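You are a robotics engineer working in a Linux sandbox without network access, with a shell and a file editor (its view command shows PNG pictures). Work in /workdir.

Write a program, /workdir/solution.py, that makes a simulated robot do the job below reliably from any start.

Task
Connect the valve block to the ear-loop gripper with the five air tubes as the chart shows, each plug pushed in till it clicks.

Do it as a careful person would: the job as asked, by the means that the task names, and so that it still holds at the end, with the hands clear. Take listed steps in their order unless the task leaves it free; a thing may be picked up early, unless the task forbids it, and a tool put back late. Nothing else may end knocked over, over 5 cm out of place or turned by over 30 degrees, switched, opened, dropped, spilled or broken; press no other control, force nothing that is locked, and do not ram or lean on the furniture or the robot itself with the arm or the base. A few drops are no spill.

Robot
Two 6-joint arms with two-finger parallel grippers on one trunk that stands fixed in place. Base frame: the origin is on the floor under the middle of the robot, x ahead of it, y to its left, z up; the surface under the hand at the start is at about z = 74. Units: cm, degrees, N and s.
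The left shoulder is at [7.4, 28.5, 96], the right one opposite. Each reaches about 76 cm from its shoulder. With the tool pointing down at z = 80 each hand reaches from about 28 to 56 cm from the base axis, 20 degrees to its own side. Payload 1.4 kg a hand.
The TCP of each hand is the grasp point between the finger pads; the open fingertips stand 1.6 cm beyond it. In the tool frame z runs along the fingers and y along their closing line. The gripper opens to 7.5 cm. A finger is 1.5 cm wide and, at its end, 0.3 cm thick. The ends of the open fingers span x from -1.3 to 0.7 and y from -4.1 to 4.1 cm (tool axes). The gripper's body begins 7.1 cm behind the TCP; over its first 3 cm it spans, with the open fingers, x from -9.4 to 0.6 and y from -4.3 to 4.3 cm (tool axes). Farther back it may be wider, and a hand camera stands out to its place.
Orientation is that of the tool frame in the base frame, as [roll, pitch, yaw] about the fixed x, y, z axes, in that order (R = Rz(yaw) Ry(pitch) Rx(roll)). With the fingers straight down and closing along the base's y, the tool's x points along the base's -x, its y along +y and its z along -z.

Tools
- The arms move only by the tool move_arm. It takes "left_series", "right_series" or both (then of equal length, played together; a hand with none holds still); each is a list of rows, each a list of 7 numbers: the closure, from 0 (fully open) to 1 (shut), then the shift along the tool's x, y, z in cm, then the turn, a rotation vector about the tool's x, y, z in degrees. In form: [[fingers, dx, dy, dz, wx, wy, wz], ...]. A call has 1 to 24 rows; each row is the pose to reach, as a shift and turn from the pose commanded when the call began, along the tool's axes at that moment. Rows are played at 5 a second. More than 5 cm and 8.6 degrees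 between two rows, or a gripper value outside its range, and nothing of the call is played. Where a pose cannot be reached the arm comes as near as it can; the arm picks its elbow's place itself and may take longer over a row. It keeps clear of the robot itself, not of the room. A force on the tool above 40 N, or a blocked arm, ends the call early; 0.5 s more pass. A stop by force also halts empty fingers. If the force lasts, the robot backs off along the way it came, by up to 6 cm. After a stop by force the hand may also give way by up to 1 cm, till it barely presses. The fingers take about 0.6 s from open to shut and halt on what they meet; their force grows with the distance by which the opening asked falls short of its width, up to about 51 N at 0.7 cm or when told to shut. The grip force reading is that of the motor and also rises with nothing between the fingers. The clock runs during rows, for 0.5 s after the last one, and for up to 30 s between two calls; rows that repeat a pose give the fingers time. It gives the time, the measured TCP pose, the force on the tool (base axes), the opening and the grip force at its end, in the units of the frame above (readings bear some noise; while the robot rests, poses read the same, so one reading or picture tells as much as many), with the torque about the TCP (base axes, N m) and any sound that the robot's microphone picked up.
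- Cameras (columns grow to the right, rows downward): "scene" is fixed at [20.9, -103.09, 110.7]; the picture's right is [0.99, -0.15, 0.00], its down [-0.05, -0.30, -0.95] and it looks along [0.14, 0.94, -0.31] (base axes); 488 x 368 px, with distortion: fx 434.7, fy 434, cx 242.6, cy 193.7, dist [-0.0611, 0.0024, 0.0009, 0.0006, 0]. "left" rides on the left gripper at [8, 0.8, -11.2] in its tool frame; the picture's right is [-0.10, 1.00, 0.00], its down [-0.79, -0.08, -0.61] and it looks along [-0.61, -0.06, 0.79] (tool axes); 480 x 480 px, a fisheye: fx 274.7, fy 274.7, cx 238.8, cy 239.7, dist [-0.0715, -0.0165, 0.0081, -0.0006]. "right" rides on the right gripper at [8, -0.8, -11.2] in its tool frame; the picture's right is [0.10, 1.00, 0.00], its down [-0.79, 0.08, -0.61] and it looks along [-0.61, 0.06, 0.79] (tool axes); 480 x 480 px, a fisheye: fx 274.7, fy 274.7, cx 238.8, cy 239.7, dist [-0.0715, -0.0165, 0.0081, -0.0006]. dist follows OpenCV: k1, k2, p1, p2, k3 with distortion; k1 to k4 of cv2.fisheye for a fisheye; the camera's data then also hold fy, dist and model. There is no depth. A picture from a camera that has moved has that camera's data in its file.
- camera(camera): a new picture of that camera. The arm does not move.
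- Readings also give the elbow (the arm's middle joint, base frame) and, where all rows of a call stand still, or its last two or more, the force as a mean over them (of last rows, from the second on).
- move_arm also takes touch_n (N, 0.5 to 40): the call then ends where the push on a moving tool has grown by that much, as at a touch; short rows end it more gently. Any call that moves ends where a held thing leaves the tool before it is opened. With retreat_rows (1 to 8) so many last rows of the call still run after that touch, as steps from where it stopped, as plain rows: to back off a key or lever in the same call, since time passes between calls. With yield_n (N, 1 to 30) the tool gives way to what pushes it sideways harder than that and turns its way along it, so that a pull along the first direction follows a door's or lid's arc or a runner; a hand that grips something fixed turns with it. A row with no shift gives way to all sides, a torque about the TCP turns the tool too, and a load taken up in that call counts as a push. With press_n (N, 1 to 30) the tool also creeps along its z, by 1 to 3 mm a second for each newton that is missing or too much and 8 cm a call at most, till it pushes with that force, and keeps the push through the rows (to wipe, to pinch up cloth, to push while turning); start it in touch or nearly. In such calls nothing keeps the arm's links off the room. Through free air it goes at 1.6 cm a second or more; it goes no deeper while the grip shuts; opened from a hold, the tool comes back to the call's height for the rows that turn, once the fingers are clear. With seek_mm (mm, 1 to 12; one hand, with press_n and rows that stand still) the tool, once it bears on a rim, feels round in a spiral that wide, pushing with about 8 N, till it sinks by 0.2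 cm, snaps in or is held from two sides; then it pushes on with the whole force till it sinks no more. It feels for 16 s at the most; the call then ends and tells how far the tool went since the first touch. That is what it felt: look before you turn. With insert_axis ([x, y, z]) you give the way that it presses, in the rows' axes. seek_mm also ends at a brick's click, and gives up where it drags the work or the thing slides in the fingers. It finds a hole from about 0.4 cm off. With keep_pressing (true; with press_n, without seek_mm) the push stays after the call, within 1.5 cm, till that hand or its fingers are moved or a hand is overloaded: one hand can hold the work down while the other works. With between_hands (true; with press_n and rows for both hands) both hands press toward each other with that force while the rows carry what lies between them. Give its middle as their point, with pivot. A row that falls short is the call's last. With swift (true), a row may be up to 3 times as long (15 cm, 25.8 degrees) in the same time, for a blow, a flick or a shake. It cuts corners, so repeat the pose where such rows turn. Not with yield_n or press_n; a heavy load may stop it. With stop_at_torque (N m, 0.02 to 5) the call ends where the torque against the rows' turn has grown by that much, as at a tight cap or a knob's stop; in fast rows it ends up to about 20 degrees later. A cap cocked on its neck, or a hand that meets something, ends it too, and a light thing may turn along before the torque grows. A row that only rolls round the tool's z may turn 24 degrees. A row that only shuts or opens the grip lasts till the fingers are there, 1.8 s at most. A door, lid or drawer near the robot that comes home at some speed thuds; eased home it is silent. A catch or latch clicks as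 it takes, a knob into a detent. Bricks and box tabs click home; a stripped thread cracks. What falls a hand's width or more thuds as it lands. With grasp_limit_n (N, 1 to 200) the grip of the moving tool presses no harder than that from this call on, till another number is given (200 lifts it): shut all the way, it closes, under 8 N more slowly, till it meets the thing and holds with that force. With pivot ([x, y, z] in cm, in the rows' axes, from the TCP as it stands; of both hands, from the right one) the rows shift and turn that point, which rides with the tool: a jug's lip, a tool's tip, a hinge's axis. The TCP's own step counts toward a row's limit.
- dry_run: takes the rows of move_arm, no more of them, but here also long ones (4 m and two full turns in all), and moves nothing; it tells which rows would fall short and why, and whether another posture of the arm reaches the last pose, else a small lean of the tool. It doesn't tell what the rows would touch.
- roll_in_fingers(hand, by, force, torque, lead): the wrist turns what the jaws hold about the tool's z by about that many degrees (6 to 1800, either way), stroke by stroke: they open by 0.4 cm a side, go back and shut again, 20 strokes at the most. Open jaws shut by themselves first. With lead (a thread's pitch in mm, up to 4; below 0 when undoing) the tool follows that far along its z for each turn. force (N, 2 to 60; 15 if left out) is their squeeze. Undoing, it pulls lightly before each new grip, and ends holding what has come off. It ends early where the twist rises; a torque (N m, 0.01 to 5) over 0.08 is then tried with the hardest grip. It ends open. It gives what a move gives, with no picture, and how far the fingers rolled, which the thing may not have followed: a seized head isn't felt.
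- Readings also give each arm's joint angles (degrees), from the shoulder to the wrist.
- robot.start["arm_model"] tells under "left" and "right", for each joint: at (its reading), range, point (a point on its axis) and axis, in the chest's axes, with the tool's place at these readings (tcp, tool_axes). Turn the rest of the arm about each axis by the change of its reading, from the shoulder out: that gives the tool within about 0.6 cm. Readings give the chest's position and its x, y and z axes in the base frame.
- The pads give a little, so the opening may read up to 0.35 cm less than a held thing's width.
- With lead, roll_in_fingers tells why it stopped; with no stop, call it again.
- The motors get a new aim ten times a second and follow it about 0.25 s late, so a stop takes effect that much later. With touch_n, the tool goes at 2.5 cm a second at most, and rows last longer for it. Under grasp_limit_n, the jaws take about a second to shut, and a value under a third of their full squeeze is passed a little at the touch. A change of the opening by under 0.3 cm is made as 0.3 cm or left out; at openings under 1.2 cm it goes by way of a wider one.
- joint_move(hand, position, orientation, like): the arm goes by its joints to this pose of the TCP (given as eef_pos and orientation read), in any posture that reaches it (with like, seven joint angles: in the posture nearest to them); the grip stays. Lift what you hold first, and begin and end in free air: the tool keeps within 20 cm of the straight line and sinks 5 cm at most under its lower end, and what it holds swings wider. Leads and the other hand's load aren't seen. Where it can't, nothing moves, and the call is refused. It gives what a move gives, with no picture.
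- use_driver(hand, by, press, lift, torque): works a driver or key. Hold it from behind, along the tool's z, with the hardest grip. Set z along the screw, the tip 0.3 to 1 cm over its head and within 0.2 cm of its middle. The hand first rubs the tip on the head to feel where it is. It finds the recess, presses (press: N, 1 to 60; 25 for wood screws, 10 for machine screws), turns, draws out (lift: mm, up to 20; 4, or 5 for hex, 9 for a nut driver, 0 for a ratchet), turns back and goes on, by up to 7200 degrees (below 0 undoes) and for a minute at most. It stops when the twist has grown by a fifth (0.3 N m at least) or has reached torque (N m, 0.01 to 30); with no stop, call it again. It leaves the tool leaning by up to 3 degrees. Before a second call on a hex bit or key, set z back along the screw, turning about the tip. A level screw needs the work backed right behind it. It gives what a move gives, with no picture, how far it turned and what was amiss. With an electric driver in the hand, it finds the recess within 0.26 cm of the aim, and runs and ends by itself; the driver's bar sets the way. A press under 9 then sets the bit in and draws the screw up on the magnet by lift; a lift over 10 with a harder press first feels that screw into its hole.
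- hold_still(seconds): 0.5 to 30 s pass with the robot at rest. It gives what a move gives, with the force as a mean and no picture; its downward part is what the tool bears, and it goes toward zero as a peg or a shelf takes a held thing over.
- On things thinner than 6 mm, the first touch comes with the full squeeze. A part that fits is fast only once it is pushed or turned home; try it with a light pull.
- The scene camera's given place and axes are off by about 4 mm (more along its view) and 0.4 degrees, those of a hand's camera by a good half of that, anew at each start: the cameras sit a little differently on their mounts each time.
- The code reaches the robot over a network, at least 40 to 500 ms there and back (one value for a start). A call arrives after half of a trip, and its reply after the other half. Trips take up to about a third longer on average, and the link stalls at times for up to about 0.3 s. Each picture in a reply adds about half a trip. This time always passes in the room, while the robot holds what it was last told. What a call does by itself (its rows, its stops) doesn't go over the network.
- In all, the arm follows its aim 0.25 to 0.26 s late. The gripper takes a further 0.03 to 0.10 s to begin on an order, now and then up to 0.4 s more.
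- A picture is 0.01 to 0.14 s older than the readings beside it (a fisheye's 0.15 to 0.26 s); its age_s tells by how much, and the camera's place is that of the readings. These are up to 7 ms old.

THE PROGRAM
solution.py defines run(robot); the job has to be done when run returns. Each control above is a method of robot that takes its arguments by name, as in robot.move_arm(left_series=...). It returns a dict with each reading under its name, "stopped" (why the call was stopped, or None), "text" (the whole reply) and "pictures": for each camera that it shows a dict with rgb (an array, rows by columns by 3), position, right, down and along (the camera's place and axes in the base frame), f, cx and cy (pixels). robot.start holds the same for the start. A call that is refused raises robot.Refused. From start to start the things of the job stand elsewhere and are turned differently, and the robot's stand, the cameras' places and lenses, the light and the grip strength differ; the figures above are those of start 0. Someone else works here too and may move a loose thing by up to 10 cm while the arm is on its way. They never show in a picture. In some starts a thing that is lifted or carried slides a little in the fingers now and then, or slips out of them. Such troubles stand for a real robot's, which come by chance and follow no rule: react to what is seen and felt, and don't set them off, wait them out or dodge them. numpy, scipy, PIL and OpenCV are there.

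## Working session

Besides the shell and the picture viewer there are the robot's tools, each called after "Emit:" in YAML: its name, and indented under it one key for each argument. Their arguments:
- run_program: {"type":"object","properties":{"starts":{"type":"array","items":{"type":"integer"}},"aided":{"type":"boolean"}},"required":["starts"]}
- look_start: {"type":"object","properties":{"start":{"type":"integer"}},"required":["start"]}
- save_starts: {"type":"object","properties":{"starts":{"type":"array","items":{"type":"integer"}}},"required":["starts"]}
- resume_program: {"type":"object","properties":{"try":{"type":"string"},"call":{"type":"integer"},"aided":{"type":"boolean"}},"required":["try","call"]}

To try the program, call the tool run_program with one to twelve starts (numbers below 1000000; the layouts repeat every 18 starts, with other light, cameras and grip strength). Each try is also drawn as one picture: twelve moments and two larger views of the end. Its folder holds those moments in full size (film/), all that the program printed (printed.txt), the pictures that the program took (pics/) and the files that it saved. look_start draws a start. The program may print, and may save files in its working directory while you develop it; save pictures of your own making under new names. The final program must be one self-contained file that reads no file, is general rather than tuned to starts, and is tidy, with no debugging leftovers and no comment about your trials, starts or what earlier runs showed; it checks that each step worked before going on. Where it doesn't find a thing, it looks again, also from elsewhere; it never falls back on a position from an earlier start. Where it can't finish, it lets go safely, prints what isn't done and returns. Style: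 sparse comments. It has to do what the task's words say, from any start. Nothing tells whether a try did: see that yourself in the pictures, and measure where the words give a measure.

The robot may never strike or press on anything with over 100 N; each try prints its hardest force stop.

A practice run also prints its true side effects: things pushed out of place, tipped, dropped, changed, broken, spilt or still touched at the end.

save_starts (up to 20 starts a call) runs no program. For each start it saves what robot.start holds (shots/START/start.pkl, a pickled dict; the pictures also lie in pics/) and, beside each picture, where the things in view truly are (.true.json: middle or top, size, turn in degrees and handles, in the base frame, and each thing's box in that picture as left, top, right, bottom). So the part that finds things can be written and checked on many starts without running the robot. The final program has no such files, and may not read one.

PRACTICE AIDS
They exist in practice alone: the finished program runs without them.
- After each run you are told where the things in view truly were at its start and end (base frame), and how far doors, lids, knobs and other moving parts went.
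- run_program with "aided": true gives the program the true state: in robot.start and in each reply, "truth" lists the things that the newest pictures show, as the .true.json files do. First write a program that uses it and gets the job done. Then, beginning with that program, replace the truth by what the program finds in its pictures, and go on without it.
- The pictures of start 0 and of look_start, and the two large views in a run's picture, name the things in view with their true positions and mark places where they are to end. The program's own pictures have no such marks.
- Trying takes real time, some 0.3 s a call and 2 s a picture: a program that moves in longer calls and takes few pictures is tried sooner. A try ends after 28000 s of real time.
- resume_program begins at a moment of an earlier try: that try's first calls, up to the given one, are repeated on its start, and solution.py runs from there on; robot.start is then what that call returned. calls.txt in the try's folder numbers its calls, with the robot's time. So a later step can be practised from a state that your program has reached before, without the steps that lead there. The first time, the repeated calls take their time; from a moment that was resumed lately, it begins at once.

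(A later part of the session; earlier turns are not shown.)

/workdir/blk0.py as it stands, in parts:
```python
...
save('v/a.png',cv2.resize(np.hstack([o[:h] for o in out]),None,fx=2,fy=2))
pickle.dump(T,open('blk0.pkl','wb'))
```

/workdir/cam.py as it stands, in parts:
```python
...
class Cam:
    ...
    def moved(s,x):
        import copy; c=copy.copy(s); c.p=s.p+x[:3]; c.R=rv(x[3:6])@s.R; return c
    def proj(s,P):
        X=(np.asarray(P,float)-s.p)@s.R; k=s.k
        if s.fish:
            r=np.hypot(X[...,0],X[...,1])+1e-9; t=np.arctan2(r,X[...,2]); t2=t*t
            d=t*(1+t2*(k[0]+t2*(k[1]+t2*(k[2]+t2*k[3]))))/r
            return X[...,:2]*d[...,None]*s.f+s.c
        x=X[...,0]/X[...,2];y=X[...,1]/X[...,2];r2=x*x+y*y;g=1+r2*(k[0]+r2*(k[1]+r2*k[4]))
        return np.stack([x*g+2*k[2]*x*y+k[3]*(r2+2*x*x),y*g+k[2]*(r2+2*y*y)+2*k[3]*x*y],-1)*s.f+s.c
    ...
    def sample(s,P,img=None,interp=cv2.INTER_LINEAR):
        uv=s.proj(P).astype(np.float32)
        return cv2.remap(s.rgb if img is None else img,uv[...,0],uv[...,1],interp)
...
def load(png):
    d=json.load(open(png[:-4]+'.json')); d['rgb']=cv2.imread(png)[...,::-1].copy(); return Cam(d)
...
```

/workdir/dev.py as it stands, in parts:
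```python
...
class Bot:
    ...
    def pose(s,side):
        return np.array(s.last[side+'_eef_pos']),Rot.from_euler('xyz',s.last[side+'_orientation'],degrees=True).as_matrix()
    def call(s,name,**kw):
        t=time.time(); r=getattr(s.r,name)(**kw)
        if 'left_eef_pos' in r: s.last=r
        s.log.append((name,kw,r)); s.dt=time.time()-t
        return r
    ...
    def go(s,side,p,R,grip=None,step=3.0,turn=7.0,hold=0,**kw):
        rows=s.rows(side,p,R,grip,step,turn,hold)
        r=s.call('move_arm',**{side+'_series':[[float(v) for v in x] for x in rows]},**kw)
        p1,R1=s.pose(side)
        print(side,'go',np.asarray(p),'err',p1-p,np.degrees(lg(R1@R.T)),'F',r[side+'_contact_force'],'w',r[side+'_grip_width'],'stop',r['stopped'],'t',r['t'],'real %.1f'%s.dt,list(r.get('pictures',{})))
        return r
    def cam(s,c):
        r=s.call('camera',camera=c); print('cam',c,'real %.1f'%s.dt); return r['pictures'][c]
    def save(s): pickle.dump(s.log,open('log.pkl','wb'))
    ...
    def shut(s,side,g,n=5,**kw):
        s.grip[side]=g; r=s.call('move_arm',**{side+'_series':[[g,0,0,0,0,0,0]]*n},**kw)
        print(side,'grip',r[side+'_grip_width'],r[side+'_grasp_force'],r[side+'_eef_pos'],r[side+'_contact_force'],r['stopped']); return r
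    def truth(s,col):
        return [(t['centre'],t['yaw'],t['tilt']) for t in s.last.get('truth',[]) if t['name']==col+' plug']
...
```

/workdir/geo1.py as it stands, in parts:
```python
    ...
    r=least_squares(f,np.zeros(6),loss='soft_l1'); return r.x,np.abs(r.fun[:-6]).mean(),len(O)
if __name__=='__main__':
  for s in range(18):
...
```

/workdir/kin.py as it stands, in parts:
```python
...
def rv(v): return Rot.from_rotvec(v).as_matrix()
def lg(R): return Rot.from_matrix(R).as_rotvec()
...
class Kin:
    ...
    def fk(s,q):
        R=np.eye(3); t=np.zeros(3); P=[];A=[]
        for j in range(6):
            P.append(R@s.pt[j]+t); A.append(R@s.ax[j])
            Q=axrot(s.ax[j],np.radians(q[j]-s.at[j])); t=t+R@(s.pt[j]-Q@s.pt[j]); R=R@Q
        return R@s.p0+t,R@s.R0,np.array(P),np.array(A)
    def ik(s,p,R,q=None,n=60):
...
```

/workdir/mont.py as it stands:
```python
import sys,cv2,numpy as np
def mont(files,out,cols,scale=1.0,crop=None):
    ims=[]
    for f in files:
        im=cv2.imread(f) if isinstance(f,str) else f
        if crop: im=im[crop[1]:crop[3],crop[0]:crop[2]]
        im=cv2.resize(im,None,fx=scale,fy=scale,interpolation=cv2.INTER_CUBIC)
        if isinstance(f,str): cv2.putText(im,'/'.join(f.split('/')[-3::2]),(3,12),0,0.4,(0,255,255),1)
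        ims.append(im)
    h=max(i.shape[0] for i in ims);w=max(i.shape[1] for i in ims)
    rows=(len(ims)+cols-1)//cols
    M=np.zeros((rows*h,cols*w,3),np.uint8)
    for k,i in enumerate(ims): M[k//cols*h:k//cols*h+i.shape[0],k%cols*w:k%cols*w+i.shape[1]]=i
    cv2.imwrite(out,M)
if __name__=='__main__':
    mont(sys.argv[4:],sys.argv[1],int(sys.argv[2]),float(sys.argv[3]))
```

View /workdir/v/a.png

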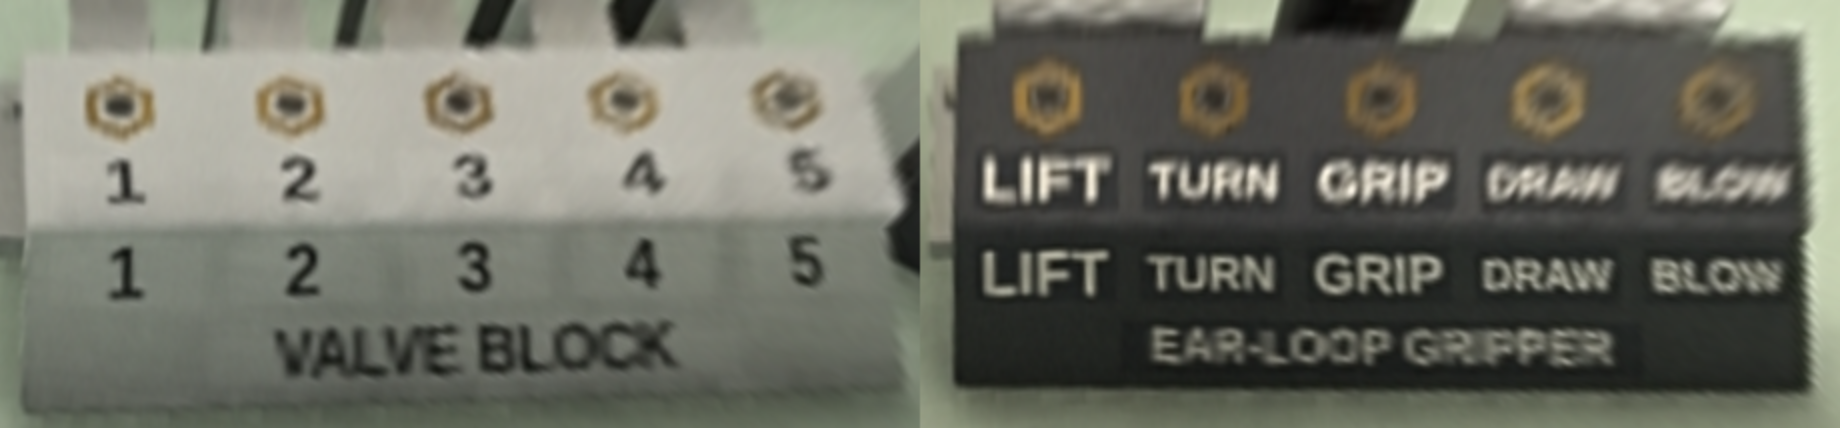

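```bash
cd /workdir; cat > blk1.py <<'E'
from cam import *
from scipy.optimize import least_squares
import glob
np.set_printoptions(precision=2,suppress=True,linewidth=200)
RES=0.08
def patches(kind,df):
    w=1.04 if kind=='valve' else 1.92
    P=[]
    for i in range(5):
        y=4.2*(2-i)
        P+=[('ring',np.array([0,y,0.]),1.12,1.12),('top',np.array([-1.95,y,0.]),w,0.88),('front',np.array([-df,y,-1.1]),w,0.88)]
    P+=[('front',np.array([-df,y,-2.85]),2.0,0.72) for y in (4.2,0,-4.2)]
    return P
def grid(face,c,hw,hh,res=RES):
    a=np.arange(-round(hw/res),round(hw/res)+1)*res; b=np.arange(-round(hh/res),round(hh/res)+1)*res
    d=np.array([0,0,-1.]) if face=='front' else np.array([-1.,0,0])
    return c+a[None,:,None]*np.array([0,-1.,0])+b[:,None,None]*d,d
def chans(c):
    if not hasattr(c,'g'):
        f=c.rgb.astype(np.float32); c.g=f.mean(2); c.b=f[...,0]-f[...,2]
    return c
def ringT():
    G,_=grid('ring',np.zeros(3),1.12,1.12); x,y=abs(G[...,0]),abs(G[...,1]); h=np.maximum(y,0.5*y+0.866*x)
    return np.exp(-((h-0.69)/0.17)**2).astype(np.float32)
def peak(m):
    j,i=np.unravel_index(m.argmax(),m.shape)
    if not(0<i<m.shape[1]-1 and 0<j<m.shape[0]-1): return None
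    q=lambda a,b,c:0.5*(a-c)/(a-2*b+c-1e-9)
    return i+q(*m[j,i-1:i+2])-(m.shape[1]-1)/2,j+q(*m[j-1:j+2,i])-(m.shape[0]-1)/2,m[j,i]
def match(c,B,P,T,reach):
    obs=[]
    for k,((face,X,hw,hh),t) in enumerate(zip(P,T)):
        G,d=grid(face,X,hw+round(reach/RES)*RES,hh+round(reach/RES)*RES)
        u=c.proj(B[:3,:3]@X+B[:3,3])
        if np.hypot(*(u-c.c))>255 or u.min()<8 or u.max()>472: continue
        im=c.sample(G@B[:3,:3].T+B[:3,3],c.b if face=='ring' else c.g)
        r=peak(cv2.matchTemplate(im,t,cv2.TM_CCOEFF_NORMED))
        if r and r[2]>(0.4 if face=='ring' else 0.55):
            Y=X+RES*(r[0]*np.array([0,-1.,0])+r[1]*d); obs.append((k,c.proj(B[:3,:3]@Y+B[:3,3]),r[2]))
    return obs
def mv(B,x):
    C=B.copy(); C[:3,:3]=rv(x[3:])@B[:3,:3]; C[:3,3]+=x[:3]; return C
def fit(c,B,P,obs,fs=0.5):
    X=np.array([P[o[0]][1] for o in obs]); u=np.array([o[1] for o in obs])
    def f(x):
        C=mv(B,x); return np.r_[(c.proj(X@C[:3,:3].T+C[:3,3])-u).ravel(),x[:3]/5,x[3:]/0.2]
    r=least_squares(f,np.zeros(6),loss='cauchy',f_scale=fs); return mv(B,r.x),np.hypot(*r.fun[:-6].reshape(-1,2).T)
def refine(c,B,P,T):
    for reach,fs in ((1.2,3),(0.64,1),(0.32,0.5),(0.24,0.5)):
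        obs=match(c,B,P,T,reach)
        if len(obs)<5: return None
        B,e=fit(c,B,P,obs,fs)
    return B,obs,e
def coarse(c,P,T):
    best=(-9,None); res=0.16
    for yaw in np.radians(np.arange(-18,19,3)):
        Rz=rv([0,0,yaw]); O=np.array([50,c.p[1],78.])
        Gt,_=grid('top',np.zeros(3),36,14,res); S=0;n=0
        Gw=Gt@Rz.T+O
        g=c.sample(Gw,c.g); bb=c.sample(Gw,c.b)
        for (face,X,hw,hh),t in zip(P,T):
            if face=='front': continue
            t2=cv2.GaussianBlur(t,(0,0),1.0)[::2,::2]
            m=cv2.matchTemplate(bb if face=='ring' else g,t2,cv2.TM_CCOEFF_NORMED)
            m=cv2.dilate(m,np.ones((3,5)))
            M=np.float32([[1,0,(t2.shape[1]-1)/2+X[1]/res],[0,1,(t2.shape[0]-1)/2+X[0]/res]])
            S=S+cv2.warpAffine(np.maximum(m,0)**2,M,g.shape[::-1]); n+=1
        j,i=np.unravel_index(S.argmax(),S.shape)
        if S[j,i]>best[0]:
            B=np.eye(4);B[:3,:3]=Rz;B[:3,3]=Gw[j,i]; best=(S[j,i],B)
    return best
def cut(c,B,P):
    return [ringT() if p[0]=='ring' else c.sample(grid(*p)[0]@B[:3,:3].T+B[:3,3],c.g,cv2.INTER_CUBIC) for p in P]
if __name__=='__main__':
    T0=pickle.load(open('blk0.pkl','rb'))
    c=load('runs/002_start0/pics/006_left.png')
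    u=(np.array([(440,1253),(340,1268),(250,1286),(176,1306),(114,1325),(497,1205),(486,1127),(50,1312)])-(0,960)+0.5)/2-0.5
    X=np.array([[0,4.2*(2-i),0] for i in range(5)]+[[-3.4,10.67,0],[-3.4,10.67,-3.8],[-3.4,-10.67,0]])+T0['valve'][1]
    r=least_squares(lambda x:(c.moved(x).proj(X)-u).ravel(),np.zeros(6),loss='soft_l1'); print(r.fun)
    T0['valve']=(c.moved(r.x),T0['valve'][1],3.4)
    M={}
    for kind,side in (('valve','left'),('gripper','right')):
        c,O,df=T0[kind]; B=np.eye(4);B[:3,3]=O; P=patches(kind,3.4); T=cut(chans(c),B,P)
        views=[]
        for s in range(12):
            fs=sorted(glob.glob(f'runs/004_start{s}/pics/*_{side}.png'))[2:6]
            for f in fs:
                c=chans(load(f)); sc,B=coarse(c,P,T); r=refine(c,B,P,T)
                ok=r is not None and (r[2]<0.8).sum()>=9
                print(kind,s,f[-13:-4],round(sc,1),None if r is None else (r[0][:3,3],len(r[1]),(r[2]<0.8).sum(),np.median(r[2]).round(2)),end=' | ')
                if ok: views.append((f,r[0]))
            print()
        M[kind]=(P,T,views)
    pickle.dump(M,open('blk1.pkl','wb'))
E
time python3 blk1.py | sed 's/np.float64//g; s/np.int64//g; s/array//g; s/valve //g; s/gripper //g; s/_left//g; s/_right//g'
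```

```text
[ 0.76  0.47  0.29  0.28  0.31  0.15 -0.38 -0.49  0.23 -0.94 -0.51 -0.51 -0.25  0.19 -0.51  0.65]
0 /005 7.7 (([48.26, -6.11, 78.52]), 17, (16), (0.34)) | 0 /009 7.3 (([48.5 , -5.14, 78.37]), 18, (14), (0.33)) | 0 /012 4.7 (([48.34, -4.89, 78.44]), 16, (16), (0.28)) | 0 /015 6.6 (([48.54, -5.2 , 78.17]), 18, (15), (0.3)) | 
1 /005 8.0 (([44.05,  0.6 , 77.76]), 17, (14), (0.55)) | 1 /009 7.6 (([44.33,  1.36, 77.94]), 14, (10), (0.34)) | 1 /012 6.2 (([44.45,  1.35, 77.67]), 12, (10), (0.39)) | 1 /015 7.6 (([44.6 ,  1.28, 77.94]), 9, (2), (1.74)) | 
2 /005 7.4 (([54.14,  4.97, 78.08]), 17, (16), (0.36)) | 2 /009 8.4 (([54.21,  5.35, 78.04]), 17, (14), (0.51)) | 2 /012 7.9 (([54.37,  5.33, 77.97]), 18, (15), (0.47)) | 2 /016 7.9 (([54.1 ,  5.11, 78.01]), 17, (9), (0.58)) | 
3 /005 7.8 (([54.74,  4.56, 78.47]), 17, (16), (0.37)) | 3 /009 8.2 (([54.73,  5.27, 78.37]), 17, (15), (0.51)) | 3 /012 6.5 (([54.66,  5.35, 78.41]), 18, (15), (0.51)) | 3 /016 5.1 (([54.44,  5.17, 78.53]), 17, (9), (0.54)) | 
4 /005 7.7 (([48.77,  0.36, 77.36]), 17, (16), (0.38)) | 4 /009 7.3 (([49.19,  0.81, 77.49]), 17, (13), (0.59)) | 4 /012 4.4 (([49.37,  0.76, 77.29]), 18, (16), (0.17)) | 4 /016 5.6 (([49.4 ,  0.66, 77.49]), 18, (8), (0.95)) | 
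5 /005 7.8 (([48.86, 11.82, 77.94]), 17, (15), (0.5)) | 5 /009 7.7 (([48.88, 11.54, 77.73]), 17, (10), (0.56)) | 5 /012 3.7 (([49.31, 11.38, 77.05]), 17, (9), (0.73)) | 5 /015 5.1 (([49.2 , 11.01, 77.38]), 8, (6), (0.34)) | 
6 /006 7.4 (([53.75,  7.53, 78.39]), 17, (15), (0.4)) | 6 /009 7.0 (([54.09,  8.62, 78.6 ]), 17, (10), (0.49)) | 6 /013 3.2 (([54.09,  9.07, 79.23]), 17, (10), (0.64)) | 6 /016 4.7 (([53.81,  8.65, 78.55]), 16, (8), (0.71)) | 
7 /005 8.1 (([48.95,  0.06, 77.95]), 17, (16), (0.32)) | 7 /009 8.1 (([49.32,  0.18, 77.97]), 18, (12), (0.51)) | 7 /012 7.3 (([49.51,  0.14, 78.14]), 18, (16), (0.13)) | 7 /015 7.3 (([49.18, -0.08, 77.84]), 18, (8), (0.88)) | 
8 /005 7.4 (([54.3 ,  9.27, 78.15]), 17, (16), (0.48)) | 8 /009 8.1 (([54.45,  9.93, 78.23]), 17, (10), (0.44)) | 8 /012 6.8 (([54.62, 10.14, 78.41]), 17, (12), (0.5)) | 8 /015 6.7 (([54.27,  9.61, 78.42]), 16, (9), (0.65)) | 
9 /005 5.7 (([45.15, -1.08, 79.49]), 17, (13), (0.42)) | 9 /009 4.4 (([44.78, -0.67, 79.29]), 15, (10), (0.5)) | 9 /012 2.6 None | 9 /016 2.6 None | 
10 /005 7.9 (([49.35,  5.98, 78.02]), 17, (15), (0.48)) | 10 /009 8.2 (([49.4 ,  6.07, 78.08]), 17, (9), (0.71)) | 10 /012 7.7 (([49.6 ,  5.92, 77.84]), 18, (13), (0.59)) | 10 /015 7.6 (([49.31,  5.7 , 77.97]), 15, (7), (0.87)) | 
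11 /005 8.0 (([43.91,  4.77, 78.19]), 17, (13), (0.53)) | 11 /009 7.1 (([43.96,  4.13, 78.11]), 17, (6), (1.06)) | 11 /012 4.9 (([44.27,  4.27, 78.47]), 14, (8), (0.59)) | 11 /015 4.0 (([43.89, -0.38, 78.03]), 7, (4), (0.25)) | 
0 006 7.9 (([ 49.28, -31.04,  78.2 ]), 18, (18), (0.42)) | 0 010 8.2 (([ 49.36, -31.48,  78.15]), 18, (14), (0.37)) | 0 013 8.1 (([ 49.35, -31.24,  78.11]), 15, (14), (0.28)) | 0 016 7.6 (([ 49.29, -31.53,  77.92]), 18, (15), (0.23)) | 
1 006 7.8 (([ 45.27, -27.05,  77.99]), 18, (13), (0.51)) | 1 010 6.6 (([ 45.34, -27.69,  78.1 ]), 18, (8), (0.87)) | 1 013 3.8 (([ 45.13, -27.16,  78.84]), 9, (8), (0.52)) | 1 016 4.2 (([ 45.02, -27.41,  77.84]), 15, (7), (1.0)) | 
2 006 7.7 (([ 54.45, -21.43,  77.66]), 18, (15), (0.53)) | 2 010 8.0 (([ 54.6 , -21.68,  77.71]), 18, (13), (0.44)) | 2 013 7.5 (([ 54.65, -21.38,  77.79]), 18, (12), (0.35)) | 2 017 6.4 (([ 54.68, -21.64,  77.72]), 17, (12), (0.46)) | 
3 006 7.6 (([ 54.46, -21.2 ,  77.37]), 18, (16), (0.44)) | 3 010 7.6 (([ 54.76, -21.62,  77.49]), 18, (13), (0.39)) | 3 013 7.1 (([ 54.85, -21.42,  77.64]), 18, (12), (0.34)) | 3 017 5.2 (([ 54.81, -21.66,  77.56]), 17, (11), (0.45)) | 
4 006 8.3 (([ 49.12, -26.35,  77.9 ]), 18, (17), (0.43)) | 4 010 8.2 (([ 49.33, -26.78,  77.89]), 18, (13), (0.53)) | 4 013 7.9 (([ 49.36, -26.59,  77.9 ]), 17, (16), (0.27)) | 4 017 6.1 (([ 49.34, -26.8 ,  77.71]), 18, (10), (0.75)) | 
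5 006 7.5 (([ 48.47, -16.7 ,  77.5 ]), 18, (12), (0.58)) | 5 010 5.9 (([ 48.81, -17.53,  77.3 ]), 18, (13), (0.59)) | 5 013 5.0 (([ 49.19, -17.45,  77.4 ]), 18, (11), (0.72)) | 5 016 2.8 (([ 48.86, -17.59,  76.69]), 14, (9), (0.48)) | 
6 007 7.3 (([ 54.78, -16.34,  77.65]), 18, (14), (0.44)) | 6 010 7.8 (([ 55.03, -16.63,  77.76]), 18, (13), (0.49)) | 6 014 7.3 (([ 55.08, -16.35,  78.02]), 17, (13), (0.41)) | 6 017 5.8 (([ 55.01, -16.71,  77.89]), 16, (11), (0.44)) | 
7 006 7.5 (([ 50.38, -25.83,  78.34]), 18, (18), (0.54)) | 7 010 6.6 (([ 50.43, -26.77,  78.46]), 18, (12), (0.4)) | 7 013 3.1 (([ 50.33, -26.62,  78.92]), 18, (17), (0.18)) | 7 016 3.5 (([ 50.09, -27.1 ,  78.7 ]), 18, (12), (0.55)) | 
8 006 5.5 (([ 55.65, -16.89,  79.12]), 18, (15), (0.42)) | 8 010 4.3 (([ 55.53, -16.34,  79.24]), 18, (12), (0.55)) | 8 013 2.8 None | 8 016 2.2 None | 
9 006 8.4 (([ 43.89, -26.19,  77.96]), 18, (12), (0.5)) | 9 010 8.0 (([ 44.1 , -26.7 ,  77.81]), 18, (8), (0.91)) | 9 013 7.3 (([ 44.15, -26.53,  77.94]), 7, (6), (0.35)) | 9 017 6.6 (([ 44.19, -26.72,  77.66]), 8, (7), (0.21)) | 
10 006 7.6 (([ 48.7 , -21.75,  77.14]), 18, (13), (0.56)) | 10 010 6.4 (([ 49.14, -22.01,  77.2 ]), 18, (12), (0.63)) | 10 013 4.6 (([ 49.41, -21.81,  77.14]), 18, (13), (0.42)) | 10 016 2.9 (([ 49.49, -21.79,  76.85]), 16, (10), (0.49)) | 
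11 006 8.3 (([ 44.2 , -20.74,  77.74]), 18, (12), (0.67)) | 11 010 7.7 (([ 44.48, -21.2 ,  77.79]), 18, (8), (1.01)) | 11 013 6.5 (([ 44.6 , -21.16,  77.64]), 9, (8), (0.32)) | 11 016 6.1 (([ 44.54, -21.35,  78.04]), 9, (6), (0.31)) | 
real	0m28.791s
user	0m26.877s
sys	0m2.050s
```

```bash
cd /workdir; cat > blk2.py <<'E'
from blk1 import *
from scipy.sparse import lil_matrix
M=pickle.load(open('blk1.pkl','rb')); OUT={}
for kind,(P,T,views) in M.items():
    C=[chans(load(f)) for f,_ in views]; Bs=[B for _,B in views]
    for it in range(4):
        OB=[match(c,B,P,T,0.32) for c,B in zip(C,Bs)]
        X0=np.array([p[1] for p in P]); ring=np.array([p[0]=='ring' for p in P]); front=np.array([p[0]=='front' for p in P]); top=~ring&~front
        n=len(P)
        def pts(g):
            X=X0+g[:3*n].reshape(n,3); X[ring]=X0[ring]; X[front,0]=g[3*n]; X[top,2]=0; return X
        def f(x):
            X=pts(x[:3*n+1]); out=[]
            for v,(c,B,obs) in enumerate(zip(C,Bs,OB)):
                Bv=mv(B,x[3*n+1+6*v:3*n+7+6*v]); k=[o[0] for o in obs]
                out.append((c.proj(X[k]@Bv[:3,:3].T+Bv[:3,3])-np.array([o[1] for o in obs])).ravel())
            return np.concatenate(out+[x[:3*n]*0.01])
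        x0=np.zeros(3*n+1+6*len(C)); x0[3*n]=X0[front,0].mean()
        r=least_squares(f,x0,loss='cauchy',f_scale=0.4,max_nfev=12)
        X=pts(r.x[:3*n+1]); Bs=[mv(B,r.x[3*n+1+6*v:3*n+7+6*v]) for v,B in enumerate(Bs)]
        e=np.hypot(*r.fun[:-3*n].reshape(-1,2).T); ks=np.array([o[0] for ob in OB for o in ob])
        print(kind,it,'df',r.x[3*n],'med',np.median(e),'ring',np.median(e[ring[ks]]),'top',np.median(e[top[ks]]),'front',np.median(e[front[ks]]))
        P=patches(kind,-r.x[3*n]); T2=[]
        for k,p in enumerate(P):
            acc=0;ws=0
            for c,B,obs in zip(C,Bs,OB):
                if not any(o[0]==k and o[2]>0.6 for o in obs): continue
                G,d=grid(*p); W=G@B[:3,:3].T+B[:3,3]; u=c.proj(W)
                w=min(np.linalg.norm(u[0,0]-u[0,1]),np.linalg.norm(u[0,0]-u[1,0]))**3
                t=c.sample(W,c.b if p[0]=='ring' else c.g,cv2.INTER_CUBIC); acc=acc+w*(t-t.mean())/t.std(); ws+=w
            T2.append((acc/ws).astype(np.float32))
        rings=np.mean([t for t,p in zip(T2,P) if p[0]=='ring'],0)
        T=[ringT() if p[0]=='ring' else t for t,p in zip(T2,P)]
    OUT[kind]=(P,T,T2,[(f,B) for (f,_),B in zip(views,Bs)])
pickle.dump(OUT,open('blk2.pkl','wb'))
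ims=[]
for kind,(P,T,T2,V) in OUT.items():
    df=-P[2][1][0]; acc={};
    for face,c0,hh in (('top',np.array([-0.5,0,0]),3.2),('front',np.array([-df,0,-2.]),2.5)):
        a=0;ws=0
        for f,B in V:
            c=chans(load(f)); W=grid(face,c0,11.5,hh,0.025)[0]@B[:3,:3].T+B[:3,3]; u=c.proj(W)
            w=np.minimum(np.linalg.norm(np.gradient(u,axis=0),axis=-1),np.linalg.norm(np.gradient(u,axis=1),axis=-1))[...,None]**4*(np.linalg.norm(u-c.c,axis=-1)<235)[...,None]+1e-9
            a=a+w*c.sample(W,None,cv2.INTER_CUBIC); ws=ws+w
        acc[face]=(a/ws).astype(np.uint8)
    ims.append(np.vstack([acc['top'],acc['front']]))
save('v/a.png',np.hstack(ims))
E
time python3 blk2.py
```

```text
valve 0 df -3.392148406459988 med 0.09292456370142874 ring 0.11864259710846987 top 0.08395350082581901 front 0.08214048043102337
valve 1 df -3.421823962248427 med 0.05325857439261523 ring 0.049916022431363456 top 0.0515814135312176 front 0.06033458789821177
valve 2 df -3.422615754079102 med 0.049185129812531245 ring 0.046424349009004794 top 0.04433910443430221 front 0.053215426294550894
valve 3 df -3.423245516736584 med 0.050092322091562835 ring 0.04680030444339126 top 0.04485162753996466 front 0.05364113836850627
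gripper 0 df -3.392597028495643 med 0.0796493243107059 ring 0.13431213304870065 top 0.06724663227200507 front 0.06642893613051559
gripper 1 df -3.422876908731697 med 0.04748067164883186 ring 0.04446932728080692 top 0.04238188597891304 front 0.05210417053918669
gripper 2 df -3.4223246989340113 med 0.045771903072401005 ring 0.04568853662192484 top 0.04166135362232075 front 0.04921533979253713
gripper 3 df -3.4227940797719194 med 0.046064786648399775 ring 0.045916211201008784 top 0.04167894550111975 front 0.04946185527119782
real	0m24.310s
user	0m29.809s
sys	0m0.140s
```

View /workdir/v/a.png

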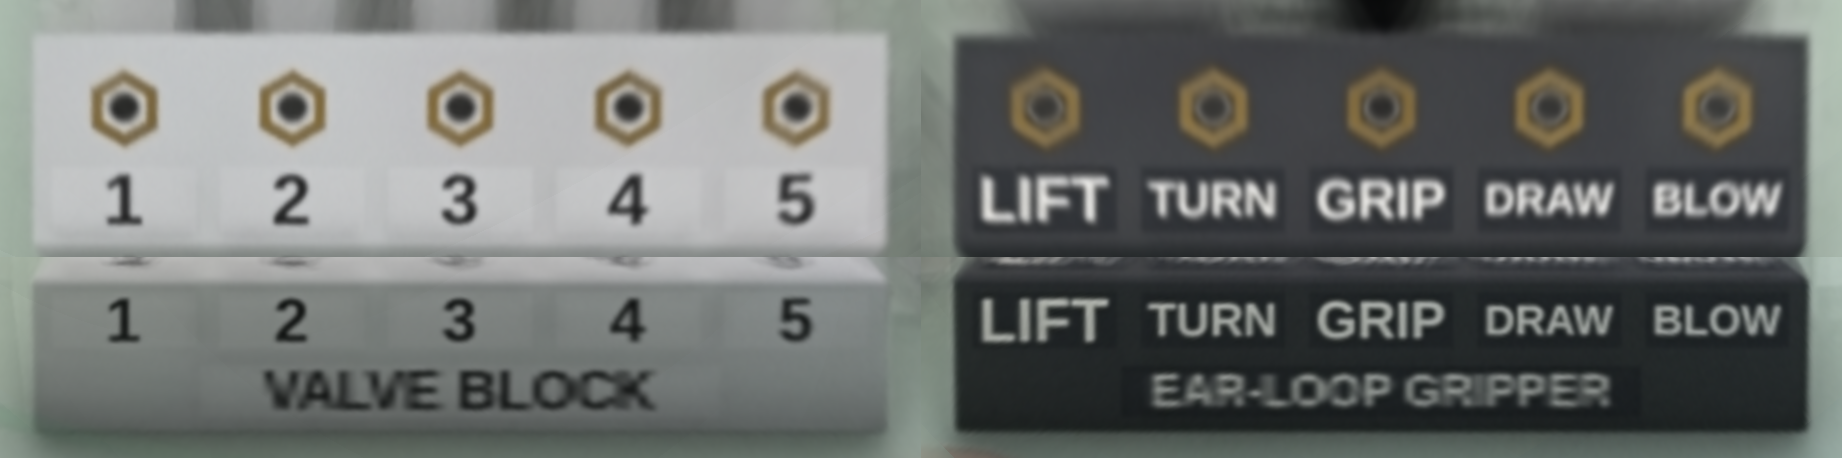

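```bash
cd /workdir; cat runs/003_start0/calls.txt | tail -7; cat > solution.py <<'E'
import sys; sys.path.insert(0,'/workdir')
from dev import *
from blk1 import *
MOD=pickle.load(open('/workdir/blk2.pkl','rb'))
def align(a,b):
    v=np.cross(a,b); return rv(v/(np.linalg.norm(v)+1e-12)*np.arctan2(np.linalg.norm(v),a@b))
def run(robot):
    b=Bot(robot); S='left'; b.grip[S]=1.0
    P,T=MOD['valve'][:2]
    B=np.eye(4); B[:3,3]=[48.5,-5.1,78.3]
    try:
        C=None
        for h in (1.5,0.5,0.4,None):
            c=chans(Cam(b.cam(S))); p,R=b.pose(S)
            if C is None:
                C=R.T@(c.p+c.ray([240.8,214.5])*15.05-p); a=np.array([np.sin(np.radians(55)),0,np.cos(np.radians(55))]); print('C',C)
            B,obs,e=refine(c,B,P,T); E=align(B[:3,2],U)
            port=B[:3,:3]@[0,8.4,0]+B[:3,3]; tip=C+2.2*a
            off=E@(port-p-R@tip); print('B',B[:3,3],np.degrees(lg(B[:3,:3])),len(obs),np.median(e),'off',off,'axis',E@R@a,b.truth('blue'))
            if h is None: break
            Q=align(E@R@a,-U)
            b.go(S,p+off+U*h+E@R@tip-Q@E@R@tip,Q@R,hold=1)
        ax=R.T@-U
        r=b.call('move_arm',left_series=[[1,0,0,0,0,0,0]]*5,press_n=25,seek_mm=4,insert_axis=[float(v) for v in ax]); print(r['text'],b.dt)
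        c=chans(Cam(b.cam(S))); p,R=b.pose(S); B,obs,e=refine(c,B,P,T); E=align(B[:3,2],U)
        print('off',E@(B[:3,:3]@[0,8.4,0]+B[:3,3]-p-R@tip),np.degrees(lg(B[:3,:3])),b.truth('blue'))
        r=b.shut(S,0.66); b.cam(S); print(b.truth('blue'))
        p,R=b.pose(S); b.go(S,p+[-5,0,3],R); b.cam(S); print(b.truth('blue')); b.cam('scene')
    finally: b.save()
E
```

```text
18 22.5 s camera
19 22.8 s camera
20 24.1 s move_arm
21 24.2 s camera
22 28.2 s move_arm
23 28.4 s camera
24 28.6 s camera
```

Emit:
resume_program:
  try: "003_start0"
  call: 20
  aided: true

```text
start 0: the program ran to its end; ended at 51 s after 14 calls; force stops 0; side effects: none; picture: runs/005_start0/film.png
truly, at the start (base frame, cm): blue air tube middle [29.8, -10.8, 74.3]; blue plug middle [31.1, 17.9, 74.7], turned -3.0 degrees; blue plug middle [28.6, -39.6, 74.7], turned -4.0 degrees; red air tube middle [37.6, -7.2, 74.3]; red plug middle [40.7, 21.5, 74.7], turned -6.0 degrees; red plug middle [34.6, -35.8, 74.7], turned -6.0 degrees; yellow air tube middle [26.9, -24.8, 74.3]; yellow plug middle [24.7, 4.0, 74.7], turned 5.0 degrees; yellow plug middle [29.2, -53.5, 74.7], turned 4.0 degrees; green air tube middle [40.7, -19.3, 74.3]; green plug middle [42.1, 9.4, 74.7], turned -7.0 degrees; green plug middle [41.0, -48.1, 74.7], turned 1.0 degrees; black air tube middle [39.1, -25.6, 74.3]; black plug middle [39.7, 3.2, 74.7], turned -4.0 degrees; black plug middle [39.3, -54.4, 74.7], turned 0.0 degrees
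truly, at the end (base frame, cm): blue air tube middle [43.6, -14.6, 79.5]; blue plug middle [49.5, 4.0, 79.3], turned 26.0 degrees; blue plug middle [29.1, -37.4, 74.8], turned 151.0 degrees; red air tube middle [37.6, -7.2, 74.3]; red plug middle [40.7, 21.5, 74.7], turned -6.0 degrees; red plug middle [34.6, -35.8, 74.7], turned -6.0 degrees; yellow air tube middle [26.9, -24.8, 74.3]; yellow plug middle [24.7, 4.0, 74.7], turned 5.0 degrees; yellow plug middle [29.2, -53.5, 74.7], turned 4.0 degrees; green air tube middle [40.7, -19.3, 74.3]; green plug middle [42.1, 9.4, 74.7], turned -7.0 degrees; green plug middle [41.0, -48.1, 74.7], turned 1.0 degrees; black air tube middle [39.1, -25.6, 74.3]; black plug middle [39.7, 3.2, 74.7], turned -4.0 degrees; black plug middle [39.3, -54.4, 74.7], turned 0.0 degrees; tube chart middle [74.5, -16.9, 87.3], turned -89.0 degrees
8 off [-1.02 -0.31 -2.84] axis [ 0.03  0.05 -1.  ] [([50.0, 4.1, 82.8], 30.0, 5), ([29.1, -37.4, 74.8], 151.0, 90)]
left go [47.86  3.69 82.45] err [ 0.47 -0.31  0.44] [ 0.   -0.4  -0.17] F [0.4, -0.1, 1.0] w 1.46 stop None t 25.4 real 3.1 []
cam left real 1.1
B [48.63 -4.9  78.31] [-2.53  1.51 -2.06] 16 0.062442465897464265 off [-0.6   0.29 -1.91] axis [ 0.01  0.   -1.  ] [([49.6, 3.7, 81.9], 30.0, 3), ([29.1, -37.4, 74.8], 151.0, 90)]
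left go [47.76  3.67 81.49] err [-0.07  0.05 -0.26] [-0.18 -0.04 -0.02] F [-0.7, 1.4, 0.8] w 1.46 stop None t 26.8 real 3.2 []
cam left real 1.1
B [48.57 -4.95 78.33] [-2.51  1.6  -2.13] 16 0.10883229728067553 off [-0.03 -0.16 -0.23] axis [ 0. -0. -1.] [([49.0, 4.1, 80.2], 30.0, 2), ([29.1, -37.4, 74.8], 151.0, 90)]
left go [47.67  3.55 81.4 ] err [-0.13  0.11 -0.23] [-0.09  0.07 -0.04] F [-1.0, 1.5, 0.1] w 1.46 stop None t 28.1 real 2.9 []
cam left real 1.1
B [48.45 -5.03 78.31] [-2.55  1.6  -2.33] 16 0.09516132034306257 off [ 0.05 -0.19 -0.19] axis [-0. -0. -1.] [([49.0, 4.1, 80.1], 30.0, 2), ([29.1, -37.4, 74.8], 151.0, 90)]
t: 46.8
left_eef_pos: [47.89, 3.74, 79.89]
left_orientation: [-161.9, 61.5, -161.5]
left_contact_force: [7.0, -5.0, 7.0]
left_mean force: [-3.53, -0.46, 9.35]
left_moment: [0.89, 0.44, 0.12]
left_grip_width: 1.5
left_grasp_force: 51.2
left_joint angles: [40.8, 38.9, 0.0, 122.2, -37.9, 124.1, 29.7]
left_elbow: [20.1, 17.89, 116.62]
right_eef_pos: [26.78, -28.87, 101.04]
right_orientation: [179.6, 0.0, -179.9]
right_contact_force: [-0.8, -0.2, 0.8]
right_mean force: [0.05, -0.09, 0.0]
right_moment: [0.02, -0.01, -0.02]
right_grip_width: 7.5
right_grasp_force: 0.1
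right_joint angles: [2.3, -4.1, 0.0, 101.6, 82.5, 89.6, 2.2]
right_elbow: [6.12, -30.0, 122.29]
left joints allow a turn about the tool's z of: [150.0, -80.0]
the left tool went since the first touch: [-0.04, 0.1, -0.27]
chest position: [-0.01, -0.02, 96.01]
chest axes: [[1.0, 0.0, -0.0001], [0.0, 1.0, 0.0001], [0.0001, -0.0001, 1.0]] 43.84497380256653
cam left real 1.1
off [-0.86  0.14  0.61] [-2.07  0.74 -2.29] [([49.4, 4.0, 79.3], 29.0, 5), ([29.1, -37.4, 74.8], 151.0, 90)]
left grip 2.5 0.1 [47.38, 4.04, 79.33] [0.6, -0.9, 7.9] None
cam left real 0.9
[([49.5, 4.0, 79.3], 29.0, 1), ([29.1, -37.4, 74.8], 151.0, 90)]
left go [42.38  4.04 82.33] err [-2.87  2.39 -5.12] [ 7.01  9.84 -0.49] F [-0.6, 1.6, -0.6] w 2.5 stop None t 50.4 real 1.8 []
cam left real 0.9
[([49.5, 4.0, 79.3], 26.0, 1), ([29.1, -37.4, 74.8], 151.0, 90)]
cam scene real 0.6
```

```bash
cd /workdir; ls runs/005_start0/pics/*.png | tail -7; python3 mont.py v/a.png 4 1 $(ls runs/005_start0/pics/*.png | tail -5)  runs/005_start0/film/11*; head -3 runs/005_start0/printed.txt
```

```text
runs/005_start0/pics/028_left.png
runs/005_start0/pics/030_left.png
runs/005_start0/pics/032_left.png
runs/005_start0/pics/035_left.png
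runs/005_start0/pics/037_left.png
runs/005_start0/pics/039_left.png
runs/005_start0/pics/040_scene.png
cam left real 1.3
C [-0.07  0.03  1.54]
B [48.72 -4.91 78.3 ] [-2.46  1.47 -2.03] 16 0.07459618707918558 off [-1.02 -0.31 -2.84] axis [ 0.03  0.05 -1.  ] [([50.0, 4.1, 82.8], 30.0, 5), ([29.1, -37.4, 74.8], 151.0, 90)]
```

View /workdir/v/a.png

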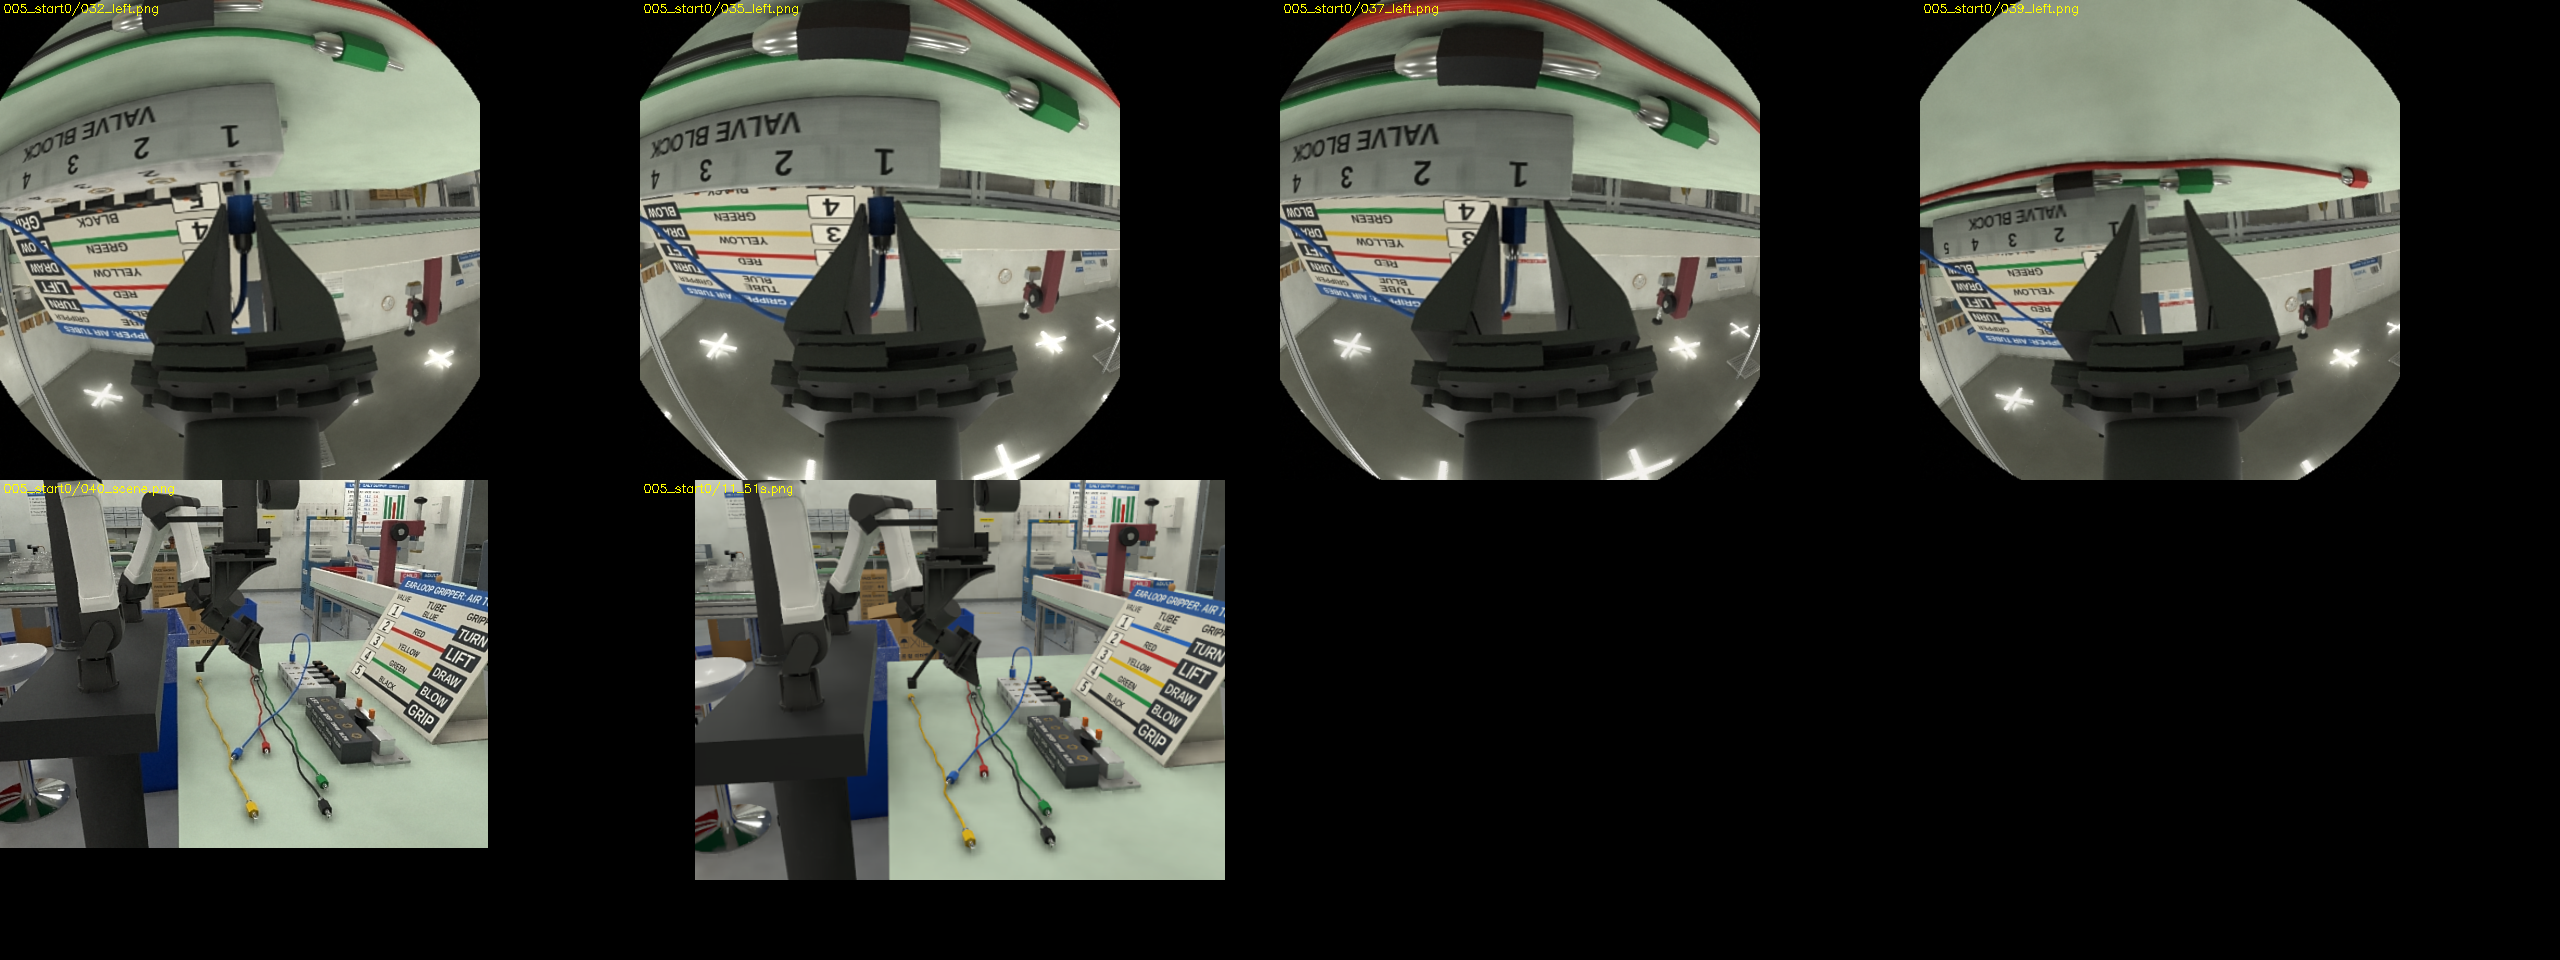

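```bash
cd /workdir; cat > stiff.py <<'E'
from kin import *
import pickle,glob
np.set_printoptions(precision=2,suppress=True,linewidth=200)
J6=[0,1,3,4,5,6]
def pose(r,s): return np.array(r[s+'_eef_pos']),Rot.from_euler('xyz',r[s+'_orientation'],degrees=True).as_matrix()
def track(start,log,side):
    k=Kin(start,side); p,R=pose(start,side); R=np.diag([-1.,1,-1]); out=[]
    for name,kw,r in log:
        if name!='move_arm' or side+'_series' not in kw: continue
        row=np.array(kw[side+'_series'][-1]); p=p+R@row[1:4]; R=R@rv(np.radians(row[4:]))
        q=np.array(r[side+'_joint angles'])[J6]; qc,e,m=k.ik(p,R,q)
        p1,R1,P,A=k.fk(q); Jm=np.r_[np.cross(A,p1-P).T/100,A.T]
        tau=Jm.T@np.r_[r[side+'_contact_force'],r[side+'_moment']]
        pm,Rm=pose(r,side); qm,_,_=k.ik(pm,Rm,q)
        out.append((qc-qm,tau,np.linalg.norm(p1-pm),q))
    return out
if __name__=='__main__':
    st=pickle.load(open('shots/0/start.pkl','rb'))
    for d,t,e,q in track(st,pickle.load(open('runs/003_start0/log.pkl','rb')),'left'): print(d,t,round(e,2))
    for s in range(12):
        st=pickle.load(open(f'shots/{s}/start.pkl','rb')); log=pickle.load(open(f'runs/004_start{s}/log.pkl','rb'))
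        for side in ('left','right'):
            o=track(st,log,side); D=np.radians([x[0] for x in o]); T=np.array([x[1] for x in o]); Dc=D-D.mean(0); Tc=T-T.mean(0)
            print(s,side,'kp',-(Dc*Tc).sum(0)/(Dc*Dc).sum(0),'range deg',np.degrees(np.ptp(D,axis=0)),'tau',np.ptp(T,axis=0))
E
python3 stiff.py
```

```text
[ 0.54  0.41 -0.99  0.87 -0.34  0.35] [ 0.06 -0.4  -1.44 -0.94 -0.03  0.13] 0.04
[ 0.13  0.56  0.27  0.16  0.12 -0.28] [ 0.33 -0.4  -0.48 -0.09 -0.06  0.  ] 0.04
[ 0.22  0.56  0.37 -0.05 -0.09  0.63] [-0.52  0.    0.8   0.72  0.23 -0.05] 0.05
[ 0.16  0.48  0.51 -0.15 -0.19  0.4 ] [-0.03 -0.14  0.17  0.29  0.02 -0.04] 0.06
[ 0.13  0.44  0.51 -0.16 -0.3   0.19] [-0.09 -0.02  0.26  0.26  0.   -0.02] 0.04
[ 0.19  0.71  0.35  0.03 -0.32  0.28] [-0.12 -0.37  0.24  0.45  0.22  0.01] 0.04
[ 0.18  0.75  0.11  0.07 -0.31  0.37] [ 0.08 -0.19  0.21  0.3   0.03  0.02] 0.03
[ 0.13  0.51 -0.05 -0.07 -0.33  0.44] [-0.39 -0.14  0.82  0.8   0.21  0.03] 0.03
[ 0.18  0.88 -0.05 -1.13 -0.33  0.44] [-0.34 -0.47  0.66  0.72  0.07  0.03] 0.03
[ 0.01  0.83 -0.06 -0.83 -0.3   0.57] [-0.09 -1.01  0.08  0.56  0.1  -0.05] 0.06
[ 0.33 -1.02  0.02  0.9  -0.41  0.65] [ 0.32  0.4   0.01 -0.31 -0.26  0.01] 0.04
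[ 0.14  0.8   0.1  -0.05  0.18  0.55] [-0.47 -0.45  0.24  0.24  0.33 -0.12] 0.03
[-0.2   1.22 -1.25  0.55 -0.31  0.15] [-0.28  0.31  1.93  1.07  0.38 -0.17] 0.05
0 left kp [40.07  5.7   5.97 -5.47 -3.9   4.32] range deg [0.68 1.82 3.08 2.14 1.01 1.05] tau [0.91 0.81 1.38 1.18 0.47 0.23]
0 right kp [ 49.91   8.33  45.72 -28.34  -9.48   2.09] range deg [0.96 1.21 1.65 1.14 1.06 1.3 ] tau [0.92 1.13 2.22 1.68 0.46 0.21]
1 left kp [  2.2   -6.68 100.42 -28.51  -4.58  17.1 ] range deg [0.76 1.79 1.73 1.24 0.72 0.75] tau [1.04 1.67 3.48 2.3  0.67 0.34]
1 right kp [ -6.3   46.21  67.73 -81.02  -0.58  16.33] range deg [0.63 1.06 2.35 1.32 0.68 0.46] tau [0.39 1.84 2.83 1.82 0.27 0.16]
2 left kp [ 89.54 -21.15  90.17 -38.25   5.17  17.1 ] range deg [0.68 1.91 1.99 1.68 0.77 1.03] tau [1.45 1.45 3.91 2.59 0.84 0.46]
2 right kp [   1.96  -23.89  101.49 -104.08    1.45    4.56] range deg [0.56 0.93 1.26 0.55 1.08 0.77] tau [0.79 1.73 3.21 1.86 0.3  0.18]
3 left kp [12.5  14.96 54.63 32.6   2.38 14.81] range deg [0.67 1.76 1.35 1.29 0.98 1.14] tau [1.   1.99 3.85 2.56 0.67 0.38]
3 right kp [  7.28  33.24 105.45 -40.41  -3.51   2.19] range deg [0.66 1.6  1.29 1.16 0.87 1.09] tau [0.81 1.63 2.56 1.68 0.32 0.14]
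4 left kp [ 68.06  -0.01  10.58  26.72 -15.26  22.43] range deg [0.69 2.   1.89 1.62 1.15 1.06] tau [1.73 1.18 2.9  2.1  0.89 0.39]
4 right kp [-25.8    4.63  67.04 -20.56  24.58  -1.12] range deg [0.77 1.37 1.85 1.14 0.71 0.64] tau [0.96 1.14 2.06 1.35 0.41 0.2 ]
5 left kp [ -9.8   -3.47 161.78 -58.03  -0.39   8.74] range deg [0.86 1.44 0.99 1.14 1.67 1.02] tau [1.25 1.32 3.7  2.57 0.67 0.37]
5 right kp [ 18.03  -7.46 106.98 -59.85   6.49   2.26] range deg [0.66 1.24 1.45 1.11 1.41 1.51] tau [0.92 1.64 3.11 1.91 0.44 0.18]
6 left kp [-28.2   -2.65  81.64 -70.47  17.51  15.61] range deg [0.54 1.85 2.12 1.4  0.91 0.64] tau [1.22 1.54 3.31 2.26 0.9  0.4 ]
6 right kp [  6.48  17.3  108.04 -63.3    0.67   2.31] range deg [0.61 1.19 1.64 1.29 1.05 0.83] tau [0.57 1.63 2.86 1.87 0.27 0.24]
7 left kp [ -9.91  -8.72  61.9   12.72 -10.56  23.37] range deg [0.77 2.2  1.51 0.85 0.66 0.77] tau [1.58 0.7  2.98 2.1  0.94 0.42]
7 right kp [-13.03   4.07  95.78 -49.02  10.81   4.58] range deg [0.6  1.22 1.53 1.18 0.57 1.06] tau [0.84 1.67 2.99 1.96 0.47 0.17]
8 left kp [ 12.54 -23.33 113.81 -43.67  -7.28   6.89] range deg [0.84 1.31 1.67 1.13 1.03 1.33] tau [1.13 1.75 3.28 2.22 0.62 0.38]
8 right kp [-15.55  14.7   59.05 -36.29  -0.93   2.81] range deg [0.59 2.11 1.5  1.07 1.   1.07] tau [0.68 1.28 2.73 1.49 0.32 0.14]
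9 left kp [ 10.19 -21.86  84.29  -3.06  -3.8   22.24] range deg [0.81 1.74 2.   1.96 0.96 0.74] tau [1.42 2.03 3.56 2.41 0.69 0.36]
9 right kp [-21.63  -0.96  76.39 -14.6   11.43   0.74] range deg [0.6  1.41 1.27 1.55 0.91 0.8 ] tau [0.56 1.01 2.48 1.49 0.23 0.18]
10 left kp [ 24.81 -16.2   70.9  -52.42 -12.36  15.18] range deg [1.24 2.21 2.16 1.36 1.13 1.32] tau [0.72 1.36 3.46 2.28 0.62 0.38]
10 right kp [ 15.92 -12.19  86.85 -48.89   3.07  -0.68] range deg [0.66 1.34 1.87 1.61 0.73 1.03] tau [1.03 1.8  3.55 2.05 0.25 0.21]
11 left kp [ 34.45   6.98  75.44   2.41 -27.14  19.01] range deg [0.68 1.87 1.33 1.43 0.69 1.19] tau [1.35 0.68 2.69 2.05 0.92 0.46]
11 right kp [  0.54  14.86 105.33 -45.3    0.81   6.39] range deg [0.5  1.35 1.31 0.9  1.11 0.46] tau [0.64 2.15 3.48 2.16 0.32 0.2 ]
```

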